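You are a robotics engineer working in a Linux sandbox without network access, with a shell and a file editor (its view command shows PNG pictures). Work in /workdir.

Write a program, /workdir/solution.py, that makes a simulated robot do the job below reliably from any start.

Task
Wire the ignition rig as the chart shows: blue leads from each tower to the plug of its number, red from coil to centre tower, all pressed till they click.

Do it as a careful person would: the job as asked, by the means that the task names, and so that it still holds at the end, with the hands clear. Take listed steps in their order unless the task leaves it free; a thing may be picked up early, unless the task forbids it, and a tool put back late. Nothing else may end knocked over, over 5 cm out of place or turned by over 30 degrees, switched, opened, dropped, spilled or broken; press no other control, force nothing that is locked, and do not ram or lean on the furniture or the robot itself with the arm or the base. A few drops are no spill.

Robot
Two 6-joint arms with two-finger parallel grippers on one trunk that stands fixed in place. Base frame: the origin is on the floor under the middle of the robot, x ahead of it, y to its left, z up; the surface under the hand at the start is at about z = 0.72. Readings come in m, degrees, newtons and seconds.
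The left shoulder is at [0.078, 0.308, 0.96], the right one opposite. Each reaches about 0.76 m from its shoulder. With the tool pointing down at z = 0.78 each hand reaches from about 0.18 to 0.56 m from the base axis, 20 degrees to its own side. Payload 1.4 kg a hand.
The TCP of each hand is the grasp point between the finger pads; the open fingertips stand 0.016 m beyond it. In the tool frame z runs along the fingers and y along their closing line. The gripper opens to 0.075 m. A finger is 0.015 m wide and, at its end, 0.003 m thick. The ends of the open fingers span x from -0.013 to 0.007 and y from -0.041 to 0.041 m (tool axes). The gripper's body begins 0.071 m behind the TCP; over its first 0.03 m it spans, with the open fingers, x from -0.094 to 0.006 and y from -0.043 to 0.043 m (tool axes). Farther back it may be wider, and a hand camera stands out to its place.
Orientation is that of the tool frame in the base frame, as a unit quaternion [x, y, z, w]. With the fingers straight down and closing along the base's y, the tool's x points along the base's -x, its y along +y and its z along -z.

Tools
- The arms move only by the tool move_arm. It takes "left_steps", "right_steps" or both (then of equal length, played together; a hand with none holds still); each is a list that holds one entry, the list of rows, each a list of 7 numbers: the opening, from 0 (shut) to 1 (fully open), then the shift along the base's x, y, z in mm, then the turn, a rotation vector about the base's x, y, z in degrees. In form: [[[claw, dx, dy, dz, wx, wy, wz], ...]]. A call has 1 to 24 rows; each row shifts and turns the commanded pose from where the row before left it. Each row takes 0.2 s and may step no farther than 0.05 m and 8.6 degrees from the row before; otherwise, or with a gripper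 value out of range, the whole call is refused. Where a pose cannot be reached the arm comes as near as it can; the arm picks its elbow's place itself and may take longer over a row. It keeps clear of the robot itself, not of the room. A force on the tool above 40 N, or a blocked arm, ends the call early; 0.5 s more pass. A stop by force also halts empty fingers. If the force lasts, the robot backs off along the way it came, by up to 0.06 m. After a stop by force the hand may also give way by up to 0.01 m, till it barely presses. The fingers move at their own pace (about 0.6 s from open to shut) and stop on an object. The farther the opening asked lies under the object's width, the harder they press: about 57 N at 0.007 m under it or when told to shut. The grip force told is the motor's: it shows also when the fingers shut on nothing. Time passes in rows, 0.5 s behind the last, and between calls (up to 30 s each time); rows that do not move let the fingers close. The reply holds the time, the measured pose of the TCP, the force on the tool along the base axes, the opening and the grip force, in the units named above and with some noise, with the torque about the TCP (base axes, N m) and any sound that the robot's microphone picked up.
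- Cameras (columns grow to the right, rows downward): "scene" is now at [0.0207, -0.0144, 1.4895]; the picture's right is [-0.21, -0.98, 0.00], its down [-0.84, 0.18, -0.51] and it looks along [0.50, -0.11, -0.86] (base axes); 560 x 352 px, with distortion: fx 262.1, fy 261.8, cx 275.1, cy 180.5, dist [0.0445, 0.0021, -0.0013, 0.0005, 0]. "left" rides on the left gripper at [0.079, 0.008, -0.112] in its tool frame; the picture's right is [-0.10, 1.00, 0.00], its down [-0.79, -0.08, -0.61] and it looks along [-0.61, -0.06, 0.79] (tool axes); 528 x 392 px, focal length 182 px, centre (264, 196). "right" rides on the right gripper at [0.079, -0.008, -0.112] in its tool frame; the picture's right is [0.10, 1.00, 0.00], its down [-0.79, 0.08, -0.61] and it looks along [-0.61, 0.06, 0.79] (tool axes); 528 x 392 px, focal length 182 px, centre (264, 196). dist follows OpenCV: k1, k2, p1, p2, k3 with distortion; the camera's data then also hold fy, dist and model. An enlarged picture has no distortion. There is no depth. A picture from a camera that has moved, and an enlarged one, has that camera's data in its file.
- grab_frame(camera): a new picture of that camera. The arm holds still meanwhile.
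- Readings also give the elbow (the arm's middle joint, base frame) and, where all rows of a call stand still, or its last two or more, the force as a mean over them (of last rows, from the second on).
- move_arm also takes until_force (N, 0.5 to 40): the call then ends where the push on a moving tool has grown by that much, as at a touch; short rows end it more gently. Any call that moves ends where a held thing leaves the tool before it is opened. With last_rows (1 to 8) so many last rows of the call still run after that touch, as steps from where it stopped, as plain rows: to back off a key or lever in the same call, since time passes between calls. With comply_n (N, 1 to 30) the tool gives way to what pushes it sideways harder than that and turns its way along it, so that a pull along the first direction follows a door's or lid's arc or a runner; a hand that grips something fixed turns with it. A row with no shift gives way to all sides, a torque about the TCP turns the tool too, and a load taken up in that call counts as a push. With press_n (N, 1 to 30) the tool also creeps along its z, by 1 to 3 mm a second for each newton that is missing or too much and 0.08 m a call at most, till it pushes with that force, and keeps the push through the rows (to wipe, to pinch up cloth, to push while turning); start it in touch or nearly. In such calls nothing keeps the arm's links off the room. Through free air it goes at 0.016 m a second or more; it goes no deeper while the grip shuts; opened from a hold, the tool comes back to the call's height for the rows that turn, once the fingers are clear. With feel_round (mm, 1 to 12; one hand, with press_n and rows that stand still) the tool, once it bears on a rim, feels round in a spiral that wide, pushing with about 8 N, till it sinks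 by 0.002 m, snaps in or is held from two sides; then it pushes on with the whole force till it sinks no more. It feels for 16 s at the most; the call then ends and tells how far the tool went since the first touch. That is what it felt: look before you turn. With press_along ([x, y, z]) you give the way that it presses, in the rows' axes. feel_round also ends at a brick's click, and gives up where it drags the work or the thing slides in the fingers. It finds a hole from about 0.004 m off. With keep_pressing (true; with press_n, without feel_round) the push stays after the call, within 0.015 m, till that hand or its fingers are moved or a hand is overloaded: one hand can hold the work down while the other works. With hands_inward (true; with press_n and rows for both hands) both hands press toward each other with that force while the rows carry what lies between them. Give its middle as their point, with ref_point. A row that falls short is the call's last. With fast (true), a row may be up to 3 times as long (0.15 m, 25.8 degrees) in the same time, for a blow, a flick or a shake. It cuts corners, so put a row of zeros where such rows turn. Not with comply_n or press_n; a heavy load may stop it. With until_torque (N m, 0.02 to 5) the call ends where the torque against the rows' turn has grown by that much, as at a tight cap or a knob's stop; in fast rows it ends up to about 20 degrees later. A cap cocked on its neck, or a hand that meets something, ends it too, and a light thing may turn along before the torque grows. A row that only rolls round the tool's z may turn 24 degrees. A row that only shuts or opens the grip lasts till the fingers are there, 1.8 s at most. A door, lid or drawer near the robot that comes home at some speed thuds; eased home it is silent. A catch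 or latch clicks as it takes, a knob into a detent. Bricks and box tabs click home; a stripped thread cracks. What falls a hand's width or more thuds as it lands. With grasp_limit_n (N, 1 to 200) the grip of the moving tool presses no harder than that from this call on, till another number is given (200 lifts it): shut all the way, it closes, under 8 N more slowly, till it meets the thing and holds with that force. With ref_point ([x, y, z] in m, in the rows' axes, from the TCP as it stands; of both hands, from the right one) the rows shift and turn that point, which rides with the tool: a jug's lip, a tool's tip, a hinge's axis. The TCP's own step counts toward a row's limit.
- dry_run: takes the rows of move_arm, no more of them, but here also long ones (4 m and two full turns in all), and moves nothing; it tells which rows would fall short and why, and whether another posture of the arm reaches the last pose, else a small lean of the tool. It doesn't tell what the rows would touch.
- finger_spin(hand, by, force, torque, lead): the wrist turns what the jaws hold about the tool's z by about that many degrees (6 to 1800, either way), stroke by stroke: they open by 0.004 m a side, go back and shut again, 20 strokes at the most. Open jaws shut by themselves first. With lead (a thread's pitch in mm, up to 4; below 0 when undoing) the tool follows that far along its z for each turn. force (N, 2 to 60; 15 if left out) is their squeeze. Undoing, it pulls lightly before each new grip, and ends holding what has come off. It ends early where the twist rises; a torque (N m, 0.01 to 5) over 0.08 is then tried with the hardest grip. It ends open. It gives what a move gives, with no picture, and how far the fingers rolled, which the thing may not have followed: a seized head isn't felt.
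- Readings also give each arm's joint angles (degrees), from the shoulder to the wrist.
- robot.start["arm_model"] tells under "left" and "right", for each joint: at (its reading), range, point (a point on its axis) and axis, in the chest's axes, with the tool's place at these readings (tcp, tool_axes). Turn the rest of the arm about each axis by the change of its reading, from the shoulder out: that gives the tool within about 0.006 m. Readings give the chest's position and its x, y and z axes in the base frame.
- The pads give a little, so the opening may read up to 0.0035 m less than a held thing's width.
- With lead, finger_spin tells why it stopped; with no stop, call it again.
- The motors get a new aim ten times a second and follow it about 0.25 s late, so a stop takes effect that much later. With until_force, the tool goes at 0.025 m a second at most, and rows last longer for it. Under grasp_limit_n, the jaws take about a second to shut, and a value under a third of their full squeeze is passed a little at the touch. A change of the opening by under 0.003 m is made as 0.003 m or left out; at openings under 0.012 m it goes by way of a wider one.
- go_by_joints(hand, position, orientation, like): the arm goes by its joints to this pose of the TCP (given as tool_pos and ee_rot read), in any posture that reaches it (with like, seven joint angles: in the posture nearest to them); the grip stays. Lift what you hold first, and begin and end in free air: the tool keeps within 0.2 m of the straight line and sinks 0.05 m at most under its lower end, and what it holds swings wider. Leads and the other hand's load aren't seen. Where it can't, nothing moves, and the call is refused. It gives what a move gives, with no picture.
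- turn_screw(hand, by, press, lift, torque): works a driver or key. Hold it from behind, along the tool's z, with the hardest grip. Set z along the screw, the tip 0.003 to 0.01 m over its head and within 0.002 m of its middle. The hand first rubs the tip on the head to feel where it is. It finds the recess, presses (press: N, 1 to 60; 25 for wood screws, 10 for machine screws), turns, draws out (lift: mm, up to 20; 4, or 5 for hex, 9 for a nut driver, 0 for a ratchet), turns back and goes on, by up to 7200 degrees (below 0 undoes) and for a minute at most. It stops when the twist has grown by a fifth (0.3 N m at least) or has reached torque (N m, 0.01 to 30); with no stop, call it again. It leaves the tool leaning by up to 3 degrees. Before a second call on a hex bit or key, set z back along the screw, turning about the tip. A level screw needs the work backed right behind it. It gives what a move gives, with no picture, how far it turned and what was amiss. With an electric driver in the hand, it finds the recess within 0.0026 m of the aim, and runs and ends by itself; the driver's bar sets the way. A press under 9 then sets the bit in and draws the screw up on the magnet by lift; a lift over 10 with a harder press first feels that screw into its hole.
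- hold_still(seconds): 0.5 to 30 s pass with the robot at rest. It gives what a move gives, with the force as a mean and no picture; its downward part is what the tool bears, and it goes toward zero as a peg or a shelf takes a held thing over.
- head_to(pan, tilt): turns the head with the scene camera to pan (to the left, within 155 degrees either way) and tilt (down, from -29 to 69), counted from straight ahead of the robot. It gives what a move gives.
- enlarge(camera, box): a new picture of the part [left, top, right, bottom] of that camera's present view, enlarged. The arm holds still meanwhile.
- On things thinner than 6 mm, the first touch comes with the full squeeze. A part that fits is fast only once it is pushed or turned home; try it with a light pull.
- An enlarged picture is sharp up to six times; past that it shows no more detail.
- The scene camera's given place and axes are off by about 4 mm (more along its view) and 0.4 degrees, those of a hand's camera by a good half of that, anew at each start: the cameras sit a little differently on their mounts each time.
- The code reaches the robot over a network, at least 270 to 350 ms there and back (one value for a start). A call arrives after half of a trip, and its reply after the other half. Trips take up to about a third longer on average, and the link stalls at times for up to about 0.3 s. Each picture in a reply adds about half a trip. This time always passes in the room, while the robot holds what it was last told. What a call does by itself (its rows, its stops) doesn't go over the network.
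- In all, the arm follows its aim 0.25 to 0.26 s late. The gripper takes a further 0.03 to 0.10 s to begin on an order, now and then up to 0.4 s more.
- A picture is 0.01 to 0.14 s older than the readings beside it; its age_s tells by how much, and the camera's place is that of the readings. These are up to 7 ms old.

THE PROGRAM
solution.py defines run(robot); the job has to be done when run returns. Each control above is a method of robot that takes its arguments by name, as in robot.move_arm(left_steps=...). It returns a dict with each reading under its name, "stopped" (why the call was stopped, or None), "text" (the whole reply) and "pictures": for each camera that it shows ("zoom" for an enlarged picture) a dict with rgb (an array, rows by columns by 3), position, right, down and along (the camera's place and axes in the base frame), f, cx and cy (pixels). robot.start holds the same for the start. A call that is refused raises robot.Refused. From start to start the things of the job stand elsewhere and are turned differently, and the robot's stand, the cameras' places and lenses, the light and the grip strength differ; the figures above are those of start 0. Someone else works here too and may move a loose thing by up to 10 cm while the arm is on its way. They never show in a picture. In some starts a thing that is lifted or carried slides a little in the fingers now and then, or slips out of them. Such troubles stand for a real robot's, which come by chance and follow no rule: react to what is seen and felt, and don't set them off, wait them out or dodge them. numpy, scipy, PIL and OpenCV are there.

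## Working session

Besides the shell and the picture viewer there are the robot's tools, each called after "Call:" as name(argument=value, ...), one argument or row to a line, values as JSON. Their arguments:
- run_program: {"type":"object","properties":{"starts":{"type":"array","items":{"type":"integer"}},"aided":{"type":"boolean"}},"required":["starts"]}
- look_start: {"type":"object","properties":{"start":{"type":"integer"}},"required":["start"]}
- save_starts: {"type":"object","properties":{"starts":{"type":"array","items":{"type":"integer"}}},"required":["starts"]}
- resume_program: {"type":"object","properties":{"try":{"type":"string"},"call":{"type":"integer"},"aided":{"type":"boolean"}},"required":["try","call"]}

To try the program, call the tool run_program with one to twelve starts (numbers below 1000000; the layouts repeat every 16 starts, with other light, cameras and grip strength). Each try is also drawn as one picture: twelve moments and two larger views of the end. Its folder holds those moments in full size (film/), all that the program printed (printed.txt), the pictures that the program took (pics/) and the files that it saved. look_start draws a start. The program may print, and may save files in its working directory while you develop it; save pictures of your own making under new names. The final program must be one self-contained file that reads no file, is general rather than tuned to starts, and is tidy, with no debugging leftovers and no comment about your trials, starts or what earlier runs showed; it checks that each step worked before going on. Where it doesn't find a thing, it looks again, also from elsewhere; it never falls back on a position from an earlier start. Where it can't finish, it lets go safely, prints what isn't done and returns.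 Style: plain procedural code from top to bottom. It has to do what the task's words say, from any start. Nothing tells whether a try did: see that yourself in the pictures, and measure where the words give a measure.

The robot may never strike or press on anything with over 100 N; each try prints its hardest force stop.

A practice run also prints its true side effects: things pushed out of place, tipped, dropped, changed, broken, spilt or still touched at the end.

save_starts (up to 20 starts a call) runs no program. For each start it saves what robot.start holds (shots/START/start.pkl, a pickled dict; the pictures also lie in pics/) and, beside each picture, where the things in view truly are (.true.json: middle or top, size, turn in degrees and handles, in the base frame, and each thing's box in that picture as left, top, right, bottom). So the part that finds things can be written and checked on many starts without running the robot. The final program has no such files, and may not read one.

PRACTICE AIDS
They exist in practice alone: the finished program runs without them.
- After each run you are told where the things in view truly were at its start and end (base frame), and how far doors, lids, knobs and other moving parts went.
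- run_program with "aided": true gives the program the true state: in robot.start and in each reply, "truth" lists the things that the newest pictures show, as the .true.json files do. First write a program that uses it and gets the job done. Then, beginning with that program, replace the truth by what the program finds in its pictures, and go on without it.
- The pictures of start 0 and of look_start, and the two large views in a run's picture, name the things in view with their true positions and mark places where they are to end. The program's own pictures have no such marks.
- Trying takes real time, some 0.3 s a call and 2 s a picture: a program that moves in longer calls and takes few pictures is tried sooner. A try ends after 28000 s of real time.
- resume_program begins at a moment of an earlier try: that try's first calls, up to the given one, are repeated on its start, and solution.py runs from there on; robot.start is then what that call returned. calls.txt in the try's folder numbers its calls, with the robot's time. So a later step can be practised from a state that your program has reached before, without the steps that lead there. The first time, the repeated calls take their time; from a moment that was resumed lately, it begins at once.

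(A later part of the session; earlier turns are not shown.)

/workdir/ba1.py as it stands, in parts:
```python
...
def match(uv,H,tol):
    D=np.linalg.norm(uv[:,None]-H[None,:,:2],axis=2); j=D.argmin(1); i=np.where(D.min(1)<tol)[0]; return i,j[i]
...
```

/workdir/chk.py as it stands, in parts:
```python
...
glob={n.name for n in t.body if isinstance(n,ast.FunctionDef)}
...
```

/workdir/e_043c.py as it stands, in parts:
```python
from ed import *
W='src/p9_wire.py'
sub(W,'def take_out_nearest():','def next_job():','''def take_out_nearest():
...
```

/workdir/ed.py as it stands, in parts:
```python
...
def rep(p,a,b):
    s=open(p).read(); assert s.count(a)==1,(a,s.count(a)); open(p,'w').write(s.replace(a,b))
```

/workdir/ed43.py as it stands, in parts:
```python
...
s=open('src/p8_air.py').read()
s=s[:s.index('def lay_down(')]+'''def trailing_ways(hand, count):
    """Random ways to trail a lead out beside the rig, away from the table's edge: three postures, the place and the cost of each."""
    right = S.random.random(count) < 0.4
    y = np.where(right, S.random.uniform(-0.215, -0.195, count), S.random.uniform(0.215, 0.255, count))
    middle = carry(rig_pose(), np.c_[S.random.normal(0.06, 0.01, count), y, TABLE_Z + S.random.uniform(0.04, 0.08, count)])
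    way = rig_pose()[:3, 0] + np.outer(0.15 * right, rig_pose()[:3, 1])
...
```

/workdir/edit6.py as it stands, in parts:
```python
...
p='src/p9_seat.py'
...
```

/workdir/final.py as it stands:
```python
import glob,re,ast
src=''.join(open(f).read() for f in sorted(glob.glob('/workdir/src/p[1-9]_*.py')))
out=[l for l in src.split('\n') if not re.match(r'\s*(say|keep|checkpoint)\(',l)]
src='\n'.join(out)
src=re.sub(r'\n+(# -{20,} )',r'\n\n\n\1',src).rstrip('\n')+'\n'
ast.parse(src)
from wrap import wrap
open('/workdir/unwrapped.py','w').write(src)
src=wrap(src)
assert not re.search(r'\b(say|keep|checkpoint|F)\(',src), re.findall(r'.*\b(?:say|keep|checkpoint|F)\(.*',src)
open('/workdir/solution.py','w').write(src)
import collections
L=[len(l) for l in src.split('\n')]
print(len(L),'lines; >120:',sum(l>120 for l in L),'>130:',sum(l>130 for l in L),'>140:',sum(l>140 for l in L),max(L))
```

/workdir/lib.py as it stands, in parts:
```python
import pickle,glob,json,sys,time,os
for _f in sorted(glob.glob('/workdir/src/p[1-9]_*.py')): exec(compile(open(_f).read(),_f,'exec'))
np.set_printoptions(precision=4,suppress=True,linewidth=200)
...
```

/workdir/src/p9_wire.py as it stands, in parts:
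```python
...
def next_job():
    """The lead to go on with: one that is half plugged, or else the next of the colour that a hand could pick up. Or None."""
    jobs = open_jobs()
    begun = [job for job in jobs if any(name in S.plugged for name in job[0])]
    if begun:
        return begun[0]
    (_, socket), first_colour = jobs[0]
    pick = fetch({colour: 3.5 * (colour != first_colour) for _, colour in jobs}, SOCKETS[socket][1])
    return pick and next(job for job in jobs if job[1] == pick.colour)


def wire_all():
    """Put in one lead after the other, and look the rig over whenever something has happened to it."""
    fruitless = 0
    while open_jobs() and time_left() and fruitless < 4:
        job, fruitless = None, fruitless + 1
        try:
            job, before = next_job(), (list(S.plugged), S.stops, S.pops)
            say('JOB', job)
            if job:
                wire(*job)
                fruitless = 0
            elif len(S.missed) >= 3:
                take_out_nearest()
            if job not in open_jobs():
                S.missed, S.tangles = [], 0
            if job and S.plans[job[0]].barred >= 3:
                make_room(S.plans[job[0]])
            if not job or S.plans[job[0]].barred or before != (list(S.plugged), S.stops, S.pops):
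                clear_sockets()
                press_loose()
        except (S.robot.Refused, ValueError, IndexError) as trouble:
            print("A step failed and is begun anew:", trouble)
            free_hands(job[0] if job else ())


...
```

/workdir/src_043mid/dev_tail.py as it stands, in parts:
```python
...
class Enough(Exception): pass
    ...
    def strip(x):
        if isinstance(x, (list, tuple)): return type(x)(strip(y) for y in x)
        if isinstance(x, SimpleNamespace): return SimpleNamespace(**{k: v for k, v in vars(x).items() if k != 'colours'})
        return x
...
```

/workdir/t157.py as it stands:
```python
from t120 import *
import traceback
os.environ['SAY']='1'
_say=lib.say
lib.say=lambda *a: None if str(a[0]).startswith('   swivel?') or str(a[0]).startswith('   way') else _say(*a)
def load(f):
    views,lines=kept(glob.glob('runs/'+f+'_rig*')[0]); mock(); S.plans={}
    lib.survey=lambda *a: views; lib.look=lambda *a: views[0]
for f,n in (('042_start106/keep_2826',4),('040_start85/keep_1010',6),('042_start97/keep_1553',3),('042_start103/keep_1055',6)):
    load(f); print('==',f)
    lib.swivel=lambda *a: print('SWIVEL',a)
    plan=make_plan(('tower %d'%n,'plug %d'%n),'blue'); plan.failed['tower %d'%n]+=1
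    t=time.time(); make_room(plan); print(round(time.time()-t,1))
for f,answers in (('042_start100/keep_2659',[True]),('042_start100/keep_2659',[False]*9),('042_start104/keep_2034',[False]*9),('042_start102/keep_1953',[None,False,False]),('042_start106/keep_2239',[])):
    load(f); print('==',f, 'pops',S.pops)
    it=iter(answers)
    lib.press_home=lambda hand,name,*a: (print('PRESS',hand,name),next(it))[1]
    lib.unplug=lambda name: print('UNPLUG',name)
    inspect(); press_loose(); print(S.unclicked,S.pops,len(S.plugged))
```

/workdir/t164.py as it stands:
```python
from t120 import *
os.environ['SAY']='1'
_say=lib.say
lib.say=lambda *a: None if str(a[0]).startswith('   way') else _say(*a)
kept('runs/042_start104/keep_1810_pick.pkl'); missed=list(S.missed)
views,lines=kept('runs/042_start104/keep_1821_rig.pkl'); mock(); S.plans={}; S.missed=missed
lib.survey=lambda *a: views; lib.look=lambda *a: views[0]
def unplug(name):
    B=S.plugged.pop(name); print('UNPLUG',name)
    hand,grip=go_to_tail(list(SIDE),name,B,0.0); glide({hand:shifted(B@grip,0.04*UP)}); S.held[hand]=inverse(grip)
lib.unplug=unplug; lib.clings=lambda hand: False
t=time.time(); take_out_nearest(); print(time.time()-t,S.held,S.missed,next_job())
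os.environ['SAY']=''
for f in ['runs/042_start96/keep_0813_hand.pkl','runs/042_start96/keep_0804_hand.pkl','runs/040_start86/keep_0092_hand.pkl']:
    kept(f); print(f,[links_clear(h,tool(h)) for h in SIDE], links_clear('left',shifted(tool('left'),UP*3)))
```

```bash
cd /workdir; cat >> wrap.py <<'E'
_wrap=wrap
def bare(src):
    t=ast.parse(src)
    for n in ast.walk(t):
        if isinstance(n,ast.FunctionDef) and ast.get_docstring(n): n.body[0].value.value=' '.join(n.body[0].value.value.split())
    return ast.dump(t)
def wrap(src):
    out=[]
    for l in src.split('\n'):
        ind=' '*(len(l)-len(l.lstrip())); s=l.strip()
        if len(l)>W and s.startswith('"""') and s.endswith('"""') and len(s)>6:
            t=s[3:-3]; m=re.match(r'(.*?\.) ([A-Z].*)',t)
            if m and len(m[1])+7<=W: out+=[ind+'"""'+m[1],'',ind+m[2],ind+'"""']
            else: out+=textwrap.wrap('"""'+t,100,initial_indent=ind,subsequent_indent=ind)+[ind+'"""']
        elif len(l)>W and '  # ' in l:
            code,c=l.split('  # '); out+=[ind+'# '+c,code]
        else: out.append(l)
    res=_wrap('\n'.join(out)); assert bare(res)==bare(src); return res
E
python3 final.py; python3 chk.py; awk 'length>120{print NR": "$0}' solution.py; diff unwrapped.py solution.py | grep '^>' | cut -c3- | head -330
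```

```text
3294 lines; >120: 0 >130: 0 >140: 0 120
unused globals ['_', 'run']
S unset set() S unread set()
duplicates []
JOBS = [(("coil", "centre tower"), "red") if n == 0 else (("tower %d" % n, "plug %d" % n), "blue")
        for n in (1, 2, 5, 6, 0, 3, 4)]
    """How far the true joint angles q are from an end stop, from turning over backward or from
    folding the camera onto the forearm.
    """
    ahead = (0.264 * np.sin(read[..., 1]) + 0.245 * np.sin(slope)
             - 0.06 * np.cos(slope) + 0.074 * np.sin(slope + read[..., 3]))
    return np.nan_to_num(np.min([np.minimum(read - JOINT_LOW, JOINT_HIGH - read).min(-1), 4 * (ahead - 0.06), unfolded],
                                0), nan=-9.0)
                           np.tile(np.r_[[0.011] * 3, [0.03] * 3, 0.4 * USUAL_GIVE + 1e-5, [0.0025] * 3, [0.004] * 3],
                                   2)]
            if not (min(a, b) >= max(3, 0.3 * max(a, b))
                    and 0.9 < cv2.contourArea(contour) / (np.pi * a * b / 4) < 1.1):
            point_head(np.degrees(np.arctan2(middle[1], middle[0])),
                       np.degrees(np.arctan2(-middle[2], norm(middle[:2]))))
    S.read = {hand: pose(Rotation.from_quat(reply[hand + "_ee_rot"]).as_matrix(), reply[hand + "_tool_pos"])
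              for hand in SIDE}
        poses = np.array([read_pose(hand) if origin is None else origin]
                         + list(path) + [path[-1]] * (length - len(path)))
    parts = 1 + np.max([np.maximum(norm(rows[:, 1:4]) / 45, norm(rows[:, 4:]) / 8) for rows in steps.values()],
                       0).astype(int)
    count = max(max(norm(B[:3, 3] - A[:3, 3]) / (0.2 * speed),
                    norm(rotvec(B[:3, :3] @ A[:3, :3].T)) / min(0.1, 1.2 * speed))
        q[:, :3] += np.linalg.solve(J @ np.swapaxes(J, 1, 2) + 1e-4 * np.eye(3),
                                    J @ (places - p[:, 3])[..., None])[..., 0]
            piece[:, k] = reach_for(hand, piece[:, k],
                                    np.linspace(*forward(hand, piece[[0, -1], k])[:, :3, 3], len(piece)))
            vias = [start + (t + S.random.normal(0, spread / 3, (2, 1))) * (end - start)
                    - [0, spread, spread / 2, 0, 0, 0]
            vias = [q + S.random.normal(0, S.random.uniform(0.05, 0.35), (2, 6)) * (S.random.random((2, 6)) < 0.4)
                    for q in trial[1][1:-1]]
    q = (now + S.random.normal(0, 0.4, (300, 6)) * [0, 0, 0, 1, 0.5, 0.5]
         - (goal - tool(hand)[:3, 3])[2] * np.array([0, 1.2, 0.3, 0, 0, 0]))
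        q = np.clip(USUAL_REST + S.random.normal(0, 0.3, (400, 6)) * [1.3, 0.6, 1, 1, 0.5, 0],
                    JOINT_LOW + 0.15, JOINT_HIGH - 0.15)
        nearest = (dot((unit(poses[:, :3, 3] - view.T[:3, 3]))[:, None],
                       np.swapaxes(poses[:, :3, :3], 1, 2)) @ SIGHTS.T).argmax(1)
            match = outline_match(view, colour, moved, outline,
                                  max(reach, 1.3 * depth(view, start[:3, 3]) / view.f)).sum(1)
    return (start @ shifted(nudge(mean[:6]), pivot) @ pose(np.eye(3), -pivot),
            np.array(shares), np.r_[0, 0, 0, mean[6:]].reshape(-1, 3))
    band = sum(weight * np.exp(-((r - radius) / 0.0004) ** 2) / radius
               for radius, weight in ((0.0039, 1.0), (0.0047, 0.6), (0.00905, 0.8)))
    cable = ((colours(view)["blue"] > 0.4)
             | ((colours(view)["red"] > 0.75) & ({"coil", "centre tower"} <= set(S.plugged))))
    """Where a socket's hole is, with the range taken from its size, and how clearly it shows (at
    most 0.8) past the boots.
    """
    cosine, sine, seen = np.swapaxes([[cv2.filter2D(image, -1, part) for image, part in zip(images, ring)]
                                      for ring in RINGS], 0, 1)
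    """The shift across the line of sight that lays a boot's pin on its picture, and the share of
    its outline that is found.
    """
    score = sum(outline_match(view, colour, shifted(B, shifts), outline, reach)
                for reach in (0.0004, 0.0009)) @ weight / (2 * weight.sum())
              and not (camera in S.held and sight_gap(camera_now(camera)[:3, 3], B[:3, 3],
                                                      (tool(camera) @ S.held[camera])[None, :3, 3], 0.02) < 0)]
BENDS = np.array([(0.0, 0.0)] + [(bend, 2 * np.pi * k / count)
                                 for bend, count in ((0.11, 6), (0.24, 9), (0.42, 11), (0.65, 12), (0.9, 14))
    scores = [cable_score([view], [image], points - grid[:, None, None]).clip(-0.3)
              for view, image in zip(views[1:], ridges[1:])]
        ways = (fan
                @ np.swapaxes(frame(directions, np.roll(directions, 1, 1) * [1, -2, 3] + 0.01, start)[:, :3, :3], 1, 2))
        gain = (gains[:, None] + cable_score(views, ridges, ahead) - 0.25
                - bending - 150 * np.maximum(TABLE_Z + 0.001 - ahead[..., 2], 0))
        ahead, ways, gain, parents = (ahead.reshape(-1, 3)[order], ways.reshape(-1, 3)[order],
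                                      gain.ravel()[order], order // len(BENDS))
    points = np.vstack([view.T[:3, 3]
                        + rays(view, crest_pixels(image, 300))[:, None] * np.arange(0.12, 1.1, 0.002)[:, None]
            fits += [fitted(boot.pose @ pose(turn(2, roll), np.zeros(3)))
                     for roll in np.radians([60, 120, 180, 240, 300])]
    """Whether two finds are one boot: they share a place, the cable that leaves them, or their
    outline in some picture.
    """
    cost = (0.6 * tilt ** 2 + 2.2 * lean ** 2 + 3 * along[:, 2] ** 2 + 60 * sunk
            + 500 * np.maximum(0.004 - beside, 0) + 2 * (beside < 0))
    near = box_distance(np.abs(local[..., 0] + 0.002) - 0.008,
                        np.abs(local[..., 1]) - PICK_OPENING / 2 - 0.003, local[..., 2] - 0.016)
    """How likely another cable is to come along with a lead: it may lie across it, over its boots,
    or under its pins.
    """
    # a hook that is lifted first sheds its load
    off_place = np.abs(from_end - 0.04) if S.tangles % 3 == 2 else np.maximum(0.11 - from_end, 0)
            cost += (colour_cost + sum(cover_cost(other, line) for other in others)
                     + 12 * max(0.27 - STEP * len(line), 0))
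            cost += (1.5 * S.tangles * S.random.random()
                     - 7.5 * (norm(line[:, None, :2] - S.in_the_way[:, :2]) < 0.045).any())
        return ((np.abs(points[..., :2] - centre[:2]) < PATCH + 0.03).all(-1)
                & (points[..., 2] > TABLE_Z) & (points[..., 2] < 0.9))
    """The places on the bench before which a scene picture shows other cable than the known one,
    and whether it may be plugged.
    """
        weight = (np.where(doubtful, 0.1, 1 + 8 * on_rig(places) * (not searched) + (spots[:, 1] * side > 0))
                  * np.exp(-0.5 * cost))
    """Pick up the loose lead that is easiest to get; the longer the search, the worse a one will do.

    Gives the pick, or None.
    """
LEANS, TILTS = (a.ravel() for a in np.meshgrid(np.radians(np.r_[-160:-60:20, -60:61:10, 80:181:20]),
                                               np.radians([-15, 0, 10, 20, 30])))
GRIPS = (pose(turn(0, LEANS) @ turn(1, -TILTS),
              GRIP_POINT - np.outer(0.003 * np.abs(TILTS) + 0.0017 * np.abs(np.sin(LEANS)), [1, 0, 0]))
    """How far the joints must be aimed beyond q for each newton that a point of the tool is to push
    along x, y and z.
    """
    room = np.minimum(np.minimum(room, joint_room(hand, q - 25 * yielding(hand, q, point)[..., 2]) + 0.05),
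                      np.nan_to_num(q[..., 2]) - 0.38)
    # seen from straight above, the boot hides its pin
    slant = np.arccos(unit(PIN_TIP - (grips @ mount(hand))[:, :3, 3])[:, 2:])
    """The seating costs, and how hard the fingers would come down on the tails of other boots and
    the stiff cable next to them.
    """
    sunk = (np.clip(apart[..., 2] + reach, 0, 0.03)
            * np.clip(1 - (np.hypot(apart[..., 0], apart[..., 1]) - reach) / 0.005, 0, 1))
    """For each pair of tail headings, how sharply the cable bends and how near it comes to free
    sockets and loose leads.
    """
        failed={name: np.zeros(len(HEADINGS)) for name in names}, clearings=0, given_up=0,
                                                     regrips=0, covered=0, barred=0))
    """For each share and heading of the tail, the cost of a hand's part: with the grip that it has,
    and with a new one.
    """
    """The cheapest way to go on: its cost, and for each hand the socket, the tail's heading and
    whether it must grip anew.
    """
                           anew=[hand for hand, way in zip(SIDE, ways)
                                 if hand in S.held and hand_costs(plan, hand)[:, k, way].argmin()])
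    return (10 * off_table(T[:, :3, 3])
            + 15 * np.maximum(0.2 - np.minimum(joint_room(hand, q), np.nan_to_num(q[:, 2]) - 0.35), 0))
    places = ([0.43, y, 1.24 if hand in S.held else 1.19]
              + S.random.normal(size=(count, 3)) * spread + np.outer(higher, UP))
        cost = (cost + 1.5 * np.cos(norm(rotvec(T[:, :3, :3] @ tool(hand)[:3, :3].T)))
                + 0.5 * S.random.normal(size=6) @ q.T)
    cost = (0.4 * (sight_gap(eyes, middle, *arm_balls(holder, joints(holder), 0.01)) < 0.03)
            + 0.12 * (np.arange(len(options)) >= len(usual))
               & (norm(project(view, line)[:, None] - project(view, known)).min(1) > 0.008 * view.scale)
               for view in views)
    """Look at the lead that hangs about a place.

    Gives its free boots, points all over it, and whether other leads hang on it.
    """
    boots = [boot for boot in find_boots(views, colour, free)
             if held is None or norm(boot.pose[:3, 3] - held[:3, 3]) > 0.035]
        tangled |= any(norm(boot.line - carry(held, TAIL_END)).min()
                       + norm(np.diff(boot.line[::5], axis=0)).sum() > CABLE_LENGTH + 0.08
        room = np.minimum(np.minimum(joint_room(hand, near), joint_room(hand, far) + 0.08),
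                          np.nan_to_num(near[..., 2]) - 0.4)
                + 25 * np.maximum((0.97 if holder in S.held else 1.11) - takes[..., 2, 3], 0)
                + 10 * off_table(takes[..., :3, 3])
                + (20 * np.maximum(behind - 0.02, 0) + 3 * np.maximum(takes[..., 2, 2] - 0.3, 0))
                * (holder not in S.held))
            gap = np.minimum(arms_gap(hand, postures, TAKE_OPENING, q[m], 0.01),
                             room_gaps(hand, postures, TAKE_OPENING).min(1))
            cost = (cost + 60 * np.maximum(0.04 - gap, 0) + 99 * (gap < 0.018)
                    + 100 * np.maximum(0.018 - lead_gap(hand, postures, others), 0))
        start = (likely_boots(views, colour, B @ pose(rotation(tries[:, 3:]), tries[:, :3]), 1)[0]
                 if doubt > 0.004 else B)
    """Bring the fingers round a boot in the air, looking again on the way, and shut them.

    Gives the boot's pose or None.
    """
    """Bring the cable down in front of the hand that has its boot, so that it cannot fall across
    that hand, and let go of it.
    """
    cost = (25 * np.maximum(0.14 - sight_gap(top, bottom, *body_balls(taker, joints(taker))), 0)
            + 15 * np.maximum(top[:, 2] - T[2, 3], 0)
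            + 25 * np.maximum(0.08 - sight_gap(top - 0.03 * UP, bottom, *body_balls(giver, q)), 0)
            + 0.7 * norm(q - now) + 100 * norm(top - places)
            + 100 * np.maximum(0.035 - gap, 0)
            + 20 * np.maximum(0.12 - np.minimum(joint_room(giver, q), q[:, 2] - 0.35), 0) + 10 * off_table(top))
    travel({giver: q[cost.argmin()]}, 0.08,
           lambda q: [3 * (span + 0.003 - norm(forward(giver, q[giver])[:, :3, 3] - T[:3, 3]))], 0.01)
        if not travel(take.goals, 0.12,
                      lambda q: [lead_gap(hand, q[hand], carry(forward(holder, q[holder]), carried)) - 0.04]):
    lengths = [own_length(views, colour, line[around(line)], top[None])
               for colour in COLOURS for line in trace_cables(views, colour, around)]
    """Let go of a lead for good.

    Before the hand rests, it is held up over the table and turned till nothing clings to it.
    """
    """Random ways to trail a lead out beside the rig, away from the table's edge: three postures,
    the place and the cost of each.
    """
    middle = carry(rig_pose(),
                   np.c_[S.random.normal(0.06, 0.01, count), y, TABLE_Z + S.random.uniform(0.04, 0.08, count)])
        gap = np.min([room_gaps(hand, low, FULL_OPENING).min(1) + 0.008,
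                      strand_gap(hand, low, TAKE_OPENING), over_cables(hand, low) + 0.01], 0)
            if (travel({hand: high[k]}, 0.1, lambda q: ())
                    and all(travel({hand: q[k]}, 0.07, lambda q: (), most_lack) for q in (halfway, low))):
    return (norm(forces[0] - forces[1]) > 30 and norm(forces).min() > 12
            if len(forces) == 2 else any(norm(force) > 26 for force in forces))
    return np.vstack([np.zeros(3), rocking * heading(np.linspace(0, 2 * np.pi, 7 if rocking else 0)),
                      np.zeros((2, 3))]) - force * UP
    """Push harder step by step, till the click or till the force read passes the limit, and ease off.

    Gives whether it came.
    """
        if (S.clicks > clicks or S.last["stopped"] or norm(S.last[hand + "_force"]) > limit
                or norm(gone[:2]) > 0.006 + 0.0004 * force):
    """Poses (as read) that shift a point of the tool by shoulder and elbow alone, as the soft wrist
    sticks in small moves.
    """
    return look(hand,
                np.vstack([hole, carry(tool(hand) @ S.held[hand], np.array([PIN_TIP, TAIL_END, BOOT_TOP]))]), 0.017)
    """By how much a pin that was set down missed the hole (None if it went in behind the near rim),
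    and the hole in this picture.
    """
    hidden = sample(colours(view)["yellow"],
                    project(view, tip + 0.0007 * unit(B[:3, 2] - sight * dot(sight, B[:3, 2])))) < 0.5
    """Steer the held pin over a socket and set it down, till it goes in.

    Gives the hole's place and the arm's aim, or None.
    """
            aim = bear(hand, tip, path[-1], upright,
                       np.vstack([np.outer([-2, -4], UP), pushing(min(7 + 1.5 * landings, 11), 1.5)]))
            covered = (cable_over(view, centre, 0.0078, [B], 0.004 if miss is None else 1.0)
                       > 0.045 * 1.5 ** plan.covered)
    cost = (pressing_costs(hand, T, corners, 0.0) + 5 * leans ** 2
            + 0.5 * norm(q - joints(hand)) + 80 * np.maximum(0.035 - gap, 0)
            clicked = (push_to_click(hand, tip, aim, PUSHES[1:5 if can_press else None], 28 if can_press else 36)
                       or S.clicks > clicks)
    """Bring one held boot over its socket; the other hand, if it holds one too, waits nearby.

    Gives the hand and whether it got there.
    """
        hover[hand] = shifted(seated(best.sockets[hand], best.angles[hand]),
                              0.07 * UP) @ GRIPS[grip_costs(plan, hand).argmin()]
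PINCHES = np.array([pose(turn(2, around) @ turn(1, -np.pi / 2 - along) @ turn(2, flip),
                         [0, 0, 0.0235]) @ pose(np.eye(3), [0.002, 0, -0.01])
                    for around in np.radians(np.arange(-75, 76, 25))
                    for along in np.radians([10, 22, 35, 55]) for flip in (0, np.pi)])
    """How near the arms come to their end stops, each other, the bench and a cable, and how they
    hide the boot between them.
    """
        gaps += [room_gaps(arm, q[arm], PINCH_OPENING).min(1) - 0.01,
                 strand_gap(arm, q[arm], PINCH_OPENING), sight_gap(*cable, *body)]
    """Random poses of a hand that leave the cable of its boot nearly straight, the two ends of that
    cable, and the costs.
    """
        far, span = (np.tile(carry(anchor, TAIL_END - [0.03, 0, 0]), (count, 1)),
                     S.random.uniform(0.14, 0.195, (count, 1)))
    cost = (cost[:, None] + 0.5 * posture_costs(helper, backed(T[:, None] @ pinches, STAND_OFF))[1]
            + 2 * np.maximum(0.5 + PINCHES[:, 2, 2], 0))
    on_the_way = [meeting_costs(hand, T[k], T[k] @ inverse(turning_grip(hand, GRIPS[g], fraction)) @ PINCHES[p[k]],
                                cable[:, k])
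    """Pinch the pin of a held boot, again where the fingertips meet the barrel or slide off.

    Gives the boot's pose, or None.
    """
    """Open a hand, turn the boot by its pinched pin and shut the hand on its tail again.

    Gives whether the hand has it.
    """
    """Change a hand's grip on its boot with the help of the free hand; anchor is the lead's other
    boot if that is plugged.
    """
        costs[hand] = (arc_costs(seating_costs(hand, name, GRIPS), tail_heading(B), change)
                       + S.random.uniform(0, 0.7, len(GRIPS)))
    """Grip a boot that is in a socket by its tail, which may have swung round.

    Gives the hand that holds it, or None.
    """
    """Which boot to turn, and by what angle, so that its cable keeps a margin from the covered sockets.

    Gives None where none will do.
    """
        costs = (np.vstack([seating_costs(hand, name, GRIPS) for hand in SIDE])
                 + tail - tail[off_heading(tail_heading(B)).argmin()])
        nearness = [sum(np.exp(-(passing(line + along * (arm @ turn(2, -change) - arm),
                                         place) / max(margin, 0.02)) ** 2)
    found = [(colour, line) for colour in {colour_at(plugged) for plugged in S.plugged}
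             for line in trace_cables(views, colour, near)]
    cost, hand, T = best_pinch(line, [other for _, other in found if other is not line],
                               60 * apart + 99 * (apart > 0.055))
    if not pinch_cable(SimpleNamespace(hand=hand, pose=T, colour=colour, lift=0.01,
                                       cables=np.vstack([l for c, l in found if c == colour]))):
    S.roots = {name: np.vstack([carry(B, TAIL_END + [[0.008, 0, 0], [0, 0, 0]]), lines[name][1:12]])
               for name, B in S.plugged.items()}
        if min(shares) > 0.15 or (max(shares) > 0.1
                                  and any(passing(line, socket_place(name)) < COVERING for line in lines.values())):
    """Where a lead could not be put in although no cable lies over its sockets, turn the boots near
    the worse one away from it.
    """
        apart = {other: norm(root - socket_place(name) - 0.03 * UP).min()
                 for other, root in S.roots.items() if other not in plan.names}
    """Put in a lead that is held or half plugged, going on from whatever state a mishap leaves,
    until the hands are free.
    """
        if (len(home) == 2 or not (home or cable_holder()) or not time_left()
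                or (plan.barred >= 3 and len(S.plugged) > 1)):
    """The lead to go on with: one that is half plugged, or else the next of the colour that a hand could pick up.

    Or None.
    """
```

```bash
cd /workdir; cat src/dev_tail.py src/e14.py; grep -hE "^\s*(say|keep|checkpoint)\(" src/p[1-9]_*.py | grep ";" | cut -c1-150; grep -n "def make_plan" -A14 src/p7_plan.py; cat t123.py | head -60
```

```text
# ================= development only
import pickle, os, time, sys, glob
np.set_printoptions(precision=4, suppress=True, linewidth=200)
_call = call
LIMIT = 1e9
class Enough(Exception): pass
DEV = SimpleNamespace(n=0, log=[], t0=time.process_time())
def call(name, **arguments):
    if S.last['time_s'] > LIMIT: say('TIME'); raise Enough()
    r = _call(name, **arguments); DEV.n += 1
    if r.get('stopped'): say('STOP', r['stopped'].split('hand)')[-1][:70])
    known = ('left', 'right', 'time_s', 'chest', 'head', 'stopped', 'text', 'pictures', 'truth')
    extra = {a: b for a, b in r.items() if not a.startswith(known + ('stops so',)) and 'times' not in a and a != 'taken'}
    if extra: say(str(extra)[:200])
    if r.get('stopped') and 'blocked' in r['stopped']: keep('blocked')
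    if r.get('stopped') and 'limit' in r['stopped'] and min(tool(h)[2, 3] for h in SIDE) > 0.93:
        last = S.last; pic = S.robot.grab_frame(camera='scene'); DEV.n += 1; keep('stop', pic['pictures']['scene']['rgb'], r['text'], getattr(S, 'trail', None)); say('air stop', F('left').round(), F('right').round())
    return r
def say(*a):
    import re
    t = re.sub(r'np\.\w+\(([^)]*)\)', r'\1', ' '.join(str(x) for x in a)).replace("'", '')
    print('[%d %.0fs cpu%.0f]' % (DEV.n, S.last['time_s'], time.process_time() - DEV.t0), t, flush=True, file=open('log.txt', 'a'))
def checkpoint(tag='', **more):
    d = {k: v for k, v in vars(S).items() if k != 'robot'}; d['last'] = {a: b for a, b in S.last.items() if a != 'pictures'}
    pickle.dump((d, more), open('ck_%04d%s.pkl' % (DEV.n, tag), 'wb')); say('checkpoint', tag)
def restore(robot, path):
    d, more = pickle.load(open(glob.glob('/workdir/runs/' + path + '*.pkl')[0], 'rb')); vars(S).update(d); S.robot = robot
    DEV.n = int(path.split('ck_')[1][:4])
    return more
def savelog(): pickle.dump(DEV.log, open('log.pkl', 'wb'))
def auto(robot):
    for f in sorted(glob.glob('/workdir/runs/*/ck_*.pkl'), reverse=True):
        d, more = pickle.load(open(f, 'rb'))
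        if abs(d['last']['time_s'] - robot.start['time_s']) < 3 and all(np.allclose(d['last'][h + '_tool_pos'], robot.start[h + '_tool_pos'], atol=6e-4) for h in SIDE):
            S.pops = S.stops = S.tangles = 0; S.plans = {}; S.unclicked = set(); S.roots = {}; S.proud = {}; S.seen_before = S.in_the_way = np.zeros((0, 3)); vars(S).update(d); S.robot = robot; take_readings(robot.start); DEV.n = int(f.split('ck_')[1][:4]); print('restored', f)
            return more
    raise RuntimeError('no checkpoint')
def keep(tag, *things):
    def strip(x):
        if isinstance(x, (list, tuple)): return type(x)(strip(y) for y in x)
        if isinstance(x, SimpleNamespace): return SimpleNamespace(**{k: v for k, v in vars(x).items() if k != 'colours'})
        return x
    st = {k: v for k, v in vars(S).items() if k not in ('robot', 'scene', 'hand_view', 'plans')}; st['last'] = {a: b for a, b in S.last.items() if a != 'pictures'}
    pickle.dump((strip(things), st), open('keep_%04d_%s.pkl' % (DEV.n, tag), 'wb'))
def F(h): return np.array(S.last.get(h + '_mean force', S.last[h + '_force']))
def guarded(f, default=None):
    def g(*a):
        import traceback
        try: return f(*a)
        except Enough: raise
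        except Exception:
            say('CRASH', traceback.format_exc()[-900:]); raise
    return g
wire, clear_sockets, next_job, press_loose, drag_aside = guarded(wire), guarded(clear_sockets), guarded(next_job), guarded(press_loose), drag_aside
_run = run
def run(robot):
    try:
        if robot.start['time_s'] > 1:
            more = auto(robot)
            wire(more['names'], colour_at(more['names'][0]))
            if not ONE: clear_sockets(); wire_all()
            rest(*SIDE)
        else: _run(robot)
    except Enough: pass
    print('plugged', len(S.plugged), 'time', int(S.last['time_s']), 'calls', DEV.n)
ONE = False
ONE = False
LIMIT = 5600
        keep('hand', views, found); d = inverse(B) @ found
    keep('hand', views, found); d = inverse(tool(hand) @ S.held[hand]) @ found
    keep('way', view, pixels, near); say('in the way', round(length, 3))
        keep('hand', views, B); say('   swung %.0f' % np.degrees(swung))
103:def make_plan(names, colour):
104-    """Costs of all the ways to put in one lead, for both ways to share its sockets out between the hands.
105-
106-    What has failed before with this lead is remembered.
107-    """
108-    plan = S.plans.setdefault(names, SimpleNamespace(
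109-        names=names, colour=colour, shares=[dict(zip(SIDE, pair)) for pair in (names, names[::-1])],
110-        failed={name: np.zeros(len(HEADINGS)) for name in names}, clearings=0, given_up=0, regrips=0, covered=0, barred=0))
111-    plan.seating = {hand: np.array([placing_costs(hand, share[hand], GRIPS) for share in plan.shares]) for hand in SIDE}
112-    loop, leftward = loop_costs(names), socket_place(names[1])[1] - socket_place(names[0])[1]
113-    plan.loop = np.array([loop + 10 * max(leftward, 0), loop.T + 10 * max(-leftward, 0)])
114-    return plan
115-
116-
117-def off_heading(angle):
from t120 import *
import traceback
os.environ['SAY']='1'
for a in sys.argv[1:]:
    r,s,n=a.split(':')
    near=lambda tag:min(glob.glob(f'runs/{r}_start{s}/keep_*_{tag}.pkl'),key=lambda f:abs(int(f.split('keep_')[1][:4])-int(n)))
    pv=[v for v in kept(near('pick'))[0] if v.camera=='scene'][0]
    views=kept(near('pick'))[0]; mock(); S.scene=pv; S.hand_view=make_view('left',dict(json.load(open('start0/pics/000_left.json')),rgb=cv2.imread('start0/pics/000_left.png')))
    lib.survey=lambda *a: views; lib.look=lambda *a: pv if a[0]=='scene' else views[0]
    print('==',a,list(S.plugged))
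    t=time.time()
    try:
        job=next_job(); print(job,round(time.time()-t,1))
        h=cable_holder(); print(h, raise_lead(h), round(time.time()-t,1))
        print(len(views_of_lead(h,tool(h)[:3,3]-0.08*UP)),round(time.time()-t,1))
        print(lies_in_the_way(job[0],np.zeros((0,3))+tool(h)[:3,3]))
        make_plan(*job)
        lay_down(h); print(round(time.time()-t,1))
    except Exception: traceback.print_exc()
```

```bash
cd /workdir; sed -n 1,140p solution.py; grep -n "#" solution.py | grep -v -- "-----" | cut -c1-170 | sed -n '1,200p' | awk -F: '$1>140'
```

```text
"""Wire the ignition rig: six blue leads from tower to plug, the red one from coil to centre tower.

The robot first finds the rig and calibrates its arms and cameras on the rig's holes. Then, lead by lead:
  1. One hand pinches a loose cable and lifts the lead till it hangs free.
  2. The other hand takes a dangling boot by its tail, and the first hand takes the second boot likewise.
     A grip that is too awkward for the socket is changed in the air.
  3. Each hand steers its boot's pin into its socket by sight and presses till the click is heard.
  4. The rig is looked over: boots that came out are put in again, and cables are moved off the free sockets.
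Lengths are in metres and angles in radians unless said otherwise.
"""
from itertools import combinations, permutations
from types import SimpleNamespace

import cv2
import numpy as np
from scipy import ndimage
from scipy.optimize import least_squares
from scipy.spatial import cKDTree
from scipy.spatial.transform import Rotation

cv2.setNumThreads(1)


# ---------------------------------------------------------------- the robot

SIDE = {"left": 1.0, "right": -1.0}
OTHER = {"left": "right", "right": "left"}
JOINT_LOW = np.radians([-100, -88, 22, -88, 2, -118])
JOINT_HIGH = np.radians([100, 118, 170, 88, 178, 118])
TCP_FROM_WRIST = np.array([0.044, 0.0, 0.1663])
FULL_OPENING = 0.075
UP = np.array([0.0, 0.0, 1.0])
# Balls that wrap a finger: x, y (outward from its pad), z, radius.
FINGER_BALLS = np.array([
    [0.001, 0.0015, 0.0125, 0.0037], [-0.004, 0.0015, 0.0125, 0.0037],
    [0.001, 0.003, 0.004, 0.005], [-0.008, 0.003, 0.004, 0.005],
    [0.000, 0.004, -0.007, 0.007], [-0.013, 0.004, -0.007, 0.007],
    [-0.002, 0.006, -0.021, 0.009], [-0.020, 0.006, -0.021, 0.009],
    [-0.005, 0.009, -0.038, 0.012], [-0.033, 0.009, -0.038, 0.012],
    [-0.008, 0.012, -0.058, 0.015], [-0.041, 0.012, -0.058, 0.015], [-0.074, 0.012, -0.062, 0.015]])
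# Balls that wrap the gripper's body, its motors, the camera and its bracket (tool frame).
HAND_BALLS = np.array(
    [[x, y, -0.085, 0.018] for x in (-0.009, -0.044, -0.079) for y in (-0.028, 0.0, 0.028)]
    + [[-0.044, 0.0, z, 0.034] for z in (-0.115, -0.145, -0.175)]
    + [[0.088, 0.0, -0.123, 0.021], [0.052, 0.0, -0.126, 0.013], [0.018, 0.0, -0.126, 0.013]])


# ---------------------------------------------------------------- the bench, in the rig's frame
# The origin is on the floor under the cap's middle and x points at the coil.

TABLE_Z = 0.72
SOCKETS = {"centre tower": (0.0, 0.0, 0.845), "coil": (0.118, 0.0, 0.833)}
for _place, _number in enumerate((1, 4, 2, 5, 3, 6)):  # the firing order, clockwise
    _angle = np.radians(-30 - 60 * _place)
    SOCKETS["tower %d" % _number] = (0.042 * np.cos(_angle), 0.042 * np.sin(_angle), 0.825)
    SOCKETS["plug %d" % _number] = (0.075 - 0.075 * ((_number - 1) % 3), -0.12 if _number < 4 else 0.12, 0.789)
SOCKETS = {name: np.array(place) for name, place in SOCKETS.items()}
COLOURS = ("blue", "red")
# The leads whose cables stay on one side come first, and those that cross the rig last.
JOBS = [(("coil", "centre tower"), "red") if n == 0 else (("tower %d" % n, "plug %d" % n), "blue")
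        for n in (1, 2, 5, 6, 0, 3, 4)]
RACK_HOLES = np.array([[x, y, 0.742] for x in (-0.109, 0.211)
                       for y in (0.301, 0.263, 0.225, 0.187, -0.187, -0.225, -0.263)])
LANDMARKS = np.vstack([list(SOCKETS.values()), RACK_HOLES])
TABLE = (-0.167, 0.55, -0.335, 1.3)
# Boxes (x from, x to, y from, y to, top) and upright cylinders (x, y, radius, top).
BOXES = np.array([
    TABLE + (TABLE_Z,), (-0.12, 0.152, -0.15, 0.15, 0.728),
    (-0.112, 0.098, 0.098, 0.142, 0.762), (-0.112, 0.098, -0.142, -0.098, 0.762),
    (-0.122, -0.096, 0.171, 0.317, 0.742), (0.198, 0.224, 0.171, 0.317, 0.742),
    (-0.122, -0.096, -0.279, -0.171, 0.742), (0.198, 0.224, -0.279, -0.171, 0.742),
    (-0.092, -0.05, -0.02, 0.02, 0.765),
    (-0.12, 0.18, 0.355, 0.48, 0.725), (-0.11, 0.17, 0.37, 0.47, 0.76),
    (-0.14, 0.18, 0.5, 1.3, 0.85), (0.19, 0.55, 0.45, 1.3, 0.93), (0.27, 0.55, 0.47, 1.3, 1.1)])
CYLINDERS = np.array([(0.0, 0.0, 0.06, 0.798), (0.0, 0.0, 0.045, 0.806), (0.118, 0.0, 0.027, 0.812)]
                     + [(x, y, 0.0095, z) for x, y, z in SOCKETS.values()])
CHART_LEAN = 0.22
CHART_HEIGHT = 0.34

S = SimpleNamespace()  # all that the program knows about the present run


# ---------------------------------------------------------------- geometry

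def unit(v):
    v = np.asarray(v, float)
    return v / np.maximum(np.linalg.norm(v, axis=-1, keepdims=True), 1e-12)


def norm(v):
    return np.linalg.norm(v, axis=-1)


def dot(a, b):
    return (np.asarray(a) * b).sum(-1)


def turn(axis, angle):
    """Rotation matrices about the coordinate axis 0, 1 or 2."""
    angle = np.asarray(angle, float)
    i, j = (axis + 1) % 3, (axis + 2) % 3
    R = np.zeros(angle.shape + (3, 3))
    R[..., axis, axis] = 1
    R[..., i, i] = R[..., j, j] = np.cos(angle)
    R[..., j, i] = np.sin(angle)
    R[..., i, j] = -R[..., j, i]
    return R


def rotation(vector):
    return Rotation.from_rotvec(vector).as_matrix()


def rotvec(R):
    return Rotation.from_matrix(R).as_rotvec()


def pose(R, p):
    R, p = np.asarray(R, float), np.asarray(p, float)
    T = np.zeros(np.broadcast_shapes(R.shape[:-2], p.shape[:-1]) + (4, 4))
    T[..., :3, :3], T[..., :3, 3], T[..., 3, 3] = R, p, 1
    return T


def frame(z, x, p):
    """Pose at p with the given z axis and with its x axis as near to x as can be."""
    z = unit(z)
    x = unit(x - dot(x, z)[..., None] * z)
    x, z = np.broadcast_arrays(x, z)
    return pose(np.stack([x, np.cross(z, x), z], -1), p)


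def inverse(T):
    R = np.swapaxes(T[..., :3, :3], -1, -2)
    return pose(R, -(R @ T[..., :3, 3:])[..., 0])


def carry(T, points):
    """Points given in the frame T, expressed in the frame that T is given in."""
    points = np.asarray(points, float)
305:# The calibration holds the rig's place (x, y, z, yaw), the scene camera's mounting error, and for
306:# each arm its joints' offsets, how they give under load, and its camera's mounting error.
423:    view.scale = view.f / max(depth(view, points).mean(), 0.05)  # pixels to the metre
424:    if camera != "scene":  # the camera's place is newer than the arm's last reading
807:    for _ in range(25 * (len(best[1]) > 2)):  # shorten the detour
904:# A boot's frame has its origin in the middle of the barrel, z along the pin and the tail toward -x.
911:PITCH = 0.00025  # of the grid on which a socket's top is searched
922:# Each part: its colour, its surface, and how many points mark its outline.
1243:    aloft = bench_distance(start[None])[0] > 0.04  # there no other cables mislead, so sharp hooks are believed
1397:PATCH = np.array([0.2, 0.15])  # half the sides of a patch of the bench that is searched at once
1525:    # a hook that is lifted first sheds its load
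1623:# A grip is the tool's pose in the frame of the boot whose tail it holds.
1627:STIFFNESS = np.array([300.0, 300.0, 300.0, 11.0, 10.0, 9.0])  # of the joints, N m per radian
1632:PAD = pose(np.eye(3), [-0.001, 0.0, 0.006])  # where the tail lies between the fingers
1674:    # seen from straight above, the boot hides its pin
1870:    if hand in S.held:  # a cable that leaves the tail upward may fall across the gripper
2322:    if hand in S.held:  # the cable should leave the tail toward where it trails
2350:PUSHES = (6, 11, 15, 19, 22, 25, 28, 31, 34, 36)  # newtons
2695:# The free hand pinches the boot's pin and turns the boot about its tail between the other hand's opened fingers.
2843:    else:  # the lead has slipped away and may hang on the open fingers
2859:COVERING = 0.0115  # a cable that passes a socket so narrowly lies over it
2860:CROWDING = 0.045  # and one within this distance may be in the fingers' way
3020:TIME_ALLOWED = 8000.0  # seconds, after which the robot gives up
```

```bash
cd /workdir; cat > e_043d.py <<'E'
from ed import *
rep('src/p7_plan.py','''for name in names}, clearings=0, given_up=0, regrips=0, covered=0, barred=0))''','''for name in names},
        clearings=0, given_up=0, regrips=0, covered=0, barred=0))''')
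W='src/p9_wire.py'
rep(W,'''"""The lead to go on with: one that is half plugged, or else the next of the colour that a hand could pick up. Or None."""''','''"""The lead to go on with: one that is half plugged, else the next of the colour just picked up, else None."""''')
s=open(W).read().replace('ValueError, IndexError)','ValueError, LookupError)'); open(W,'w').write(s)
s=open('lib.py').read().replace("for _f in sorted(glob.glob('/workdir/src/p[1-9]_*.py')):","for _f in ['/workdir/solution.py'] if os.environ.get('FINAL') else sorted(glob.glob('/workdir/src/p[1-9]_*.py')):"); open('lib.py','w').write(s)
E
python3 e_043d.py; python3 final.py; python3 chk.py; export FINAL=1; (python3 t123.py 039:74:900 2>&1 | tail -8 | cut -c1-200; python3 t164.py 2>&1 | cut -c1-100) & python3 t157.py 2>&1 | cut -c1-160; wait
```

```text
3291 lines; >120: 0 >130: 0 >140: 0 120
unused globals ['_', 'run']
S unset set() S unread set()
duplicates []
== 039:74:900 ['tower 1', 'plug 1']
(('tower 2', 'plug 2'), 'blue') 2.6
right True 3.0
4 3.1
False
7.0
UNPLUG plug 2
6.402700901031494 {} [array([ 0.4731, -0.1574,  0.7986]), array([ 0.4579, -0.1915,  0.8189]), array(
runs/042_start96/keep_0813_hand.pkl [np.False_, np.True_] False
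runs/042_start96/keep_0804_hand.pkl [np.True_, np.True_] False
runs/040_start86/keep_0092_hand.pkl [np.False_, np.True_] False
== 042_start106/keep_2826
SWIVEL ('centre tower', np.float64(0.6981317007977318))
SWIVEL ('centre tower', np.float64(0.6981317007977318))
13.7
== 040_start85/keep_1010
3.3
== 042_start97/keep_1553
SWIVEL ('tower 6', np.float64(-0.6981317007977318))
SWIVEL ('tower 6', np.float64(-0.6981317007977318))
7.9
== 042_start103/keep_1055
SWIVEL ('plug 5', np.float64(0.6981317007977318))
SWIVEL ('plug 5', np.float64(1.0471975511965976))
6.7
== 042_start100/keep_2659 pops 0
PRESS left plug 1
set() 0 13
== 042_start100/keep_2659 pops 0
PRESS left plug 1
PRESS left plug 1
PRESS left plug 1
PRESS left plug 1
UNPLUG plug 1
{'plug 1'} 0 13
== 042_start104/keep_2034 pops 0
PRESS right tower 3
PRESS right tower 3
set() 0 12
== 042_start102/keep_1953 pops 0
PRESS right centre tower
PRESS right coil
PRESS right coil
set() 0 9
== 042_start106/keep_2239 pops 0
set() 0 12
```

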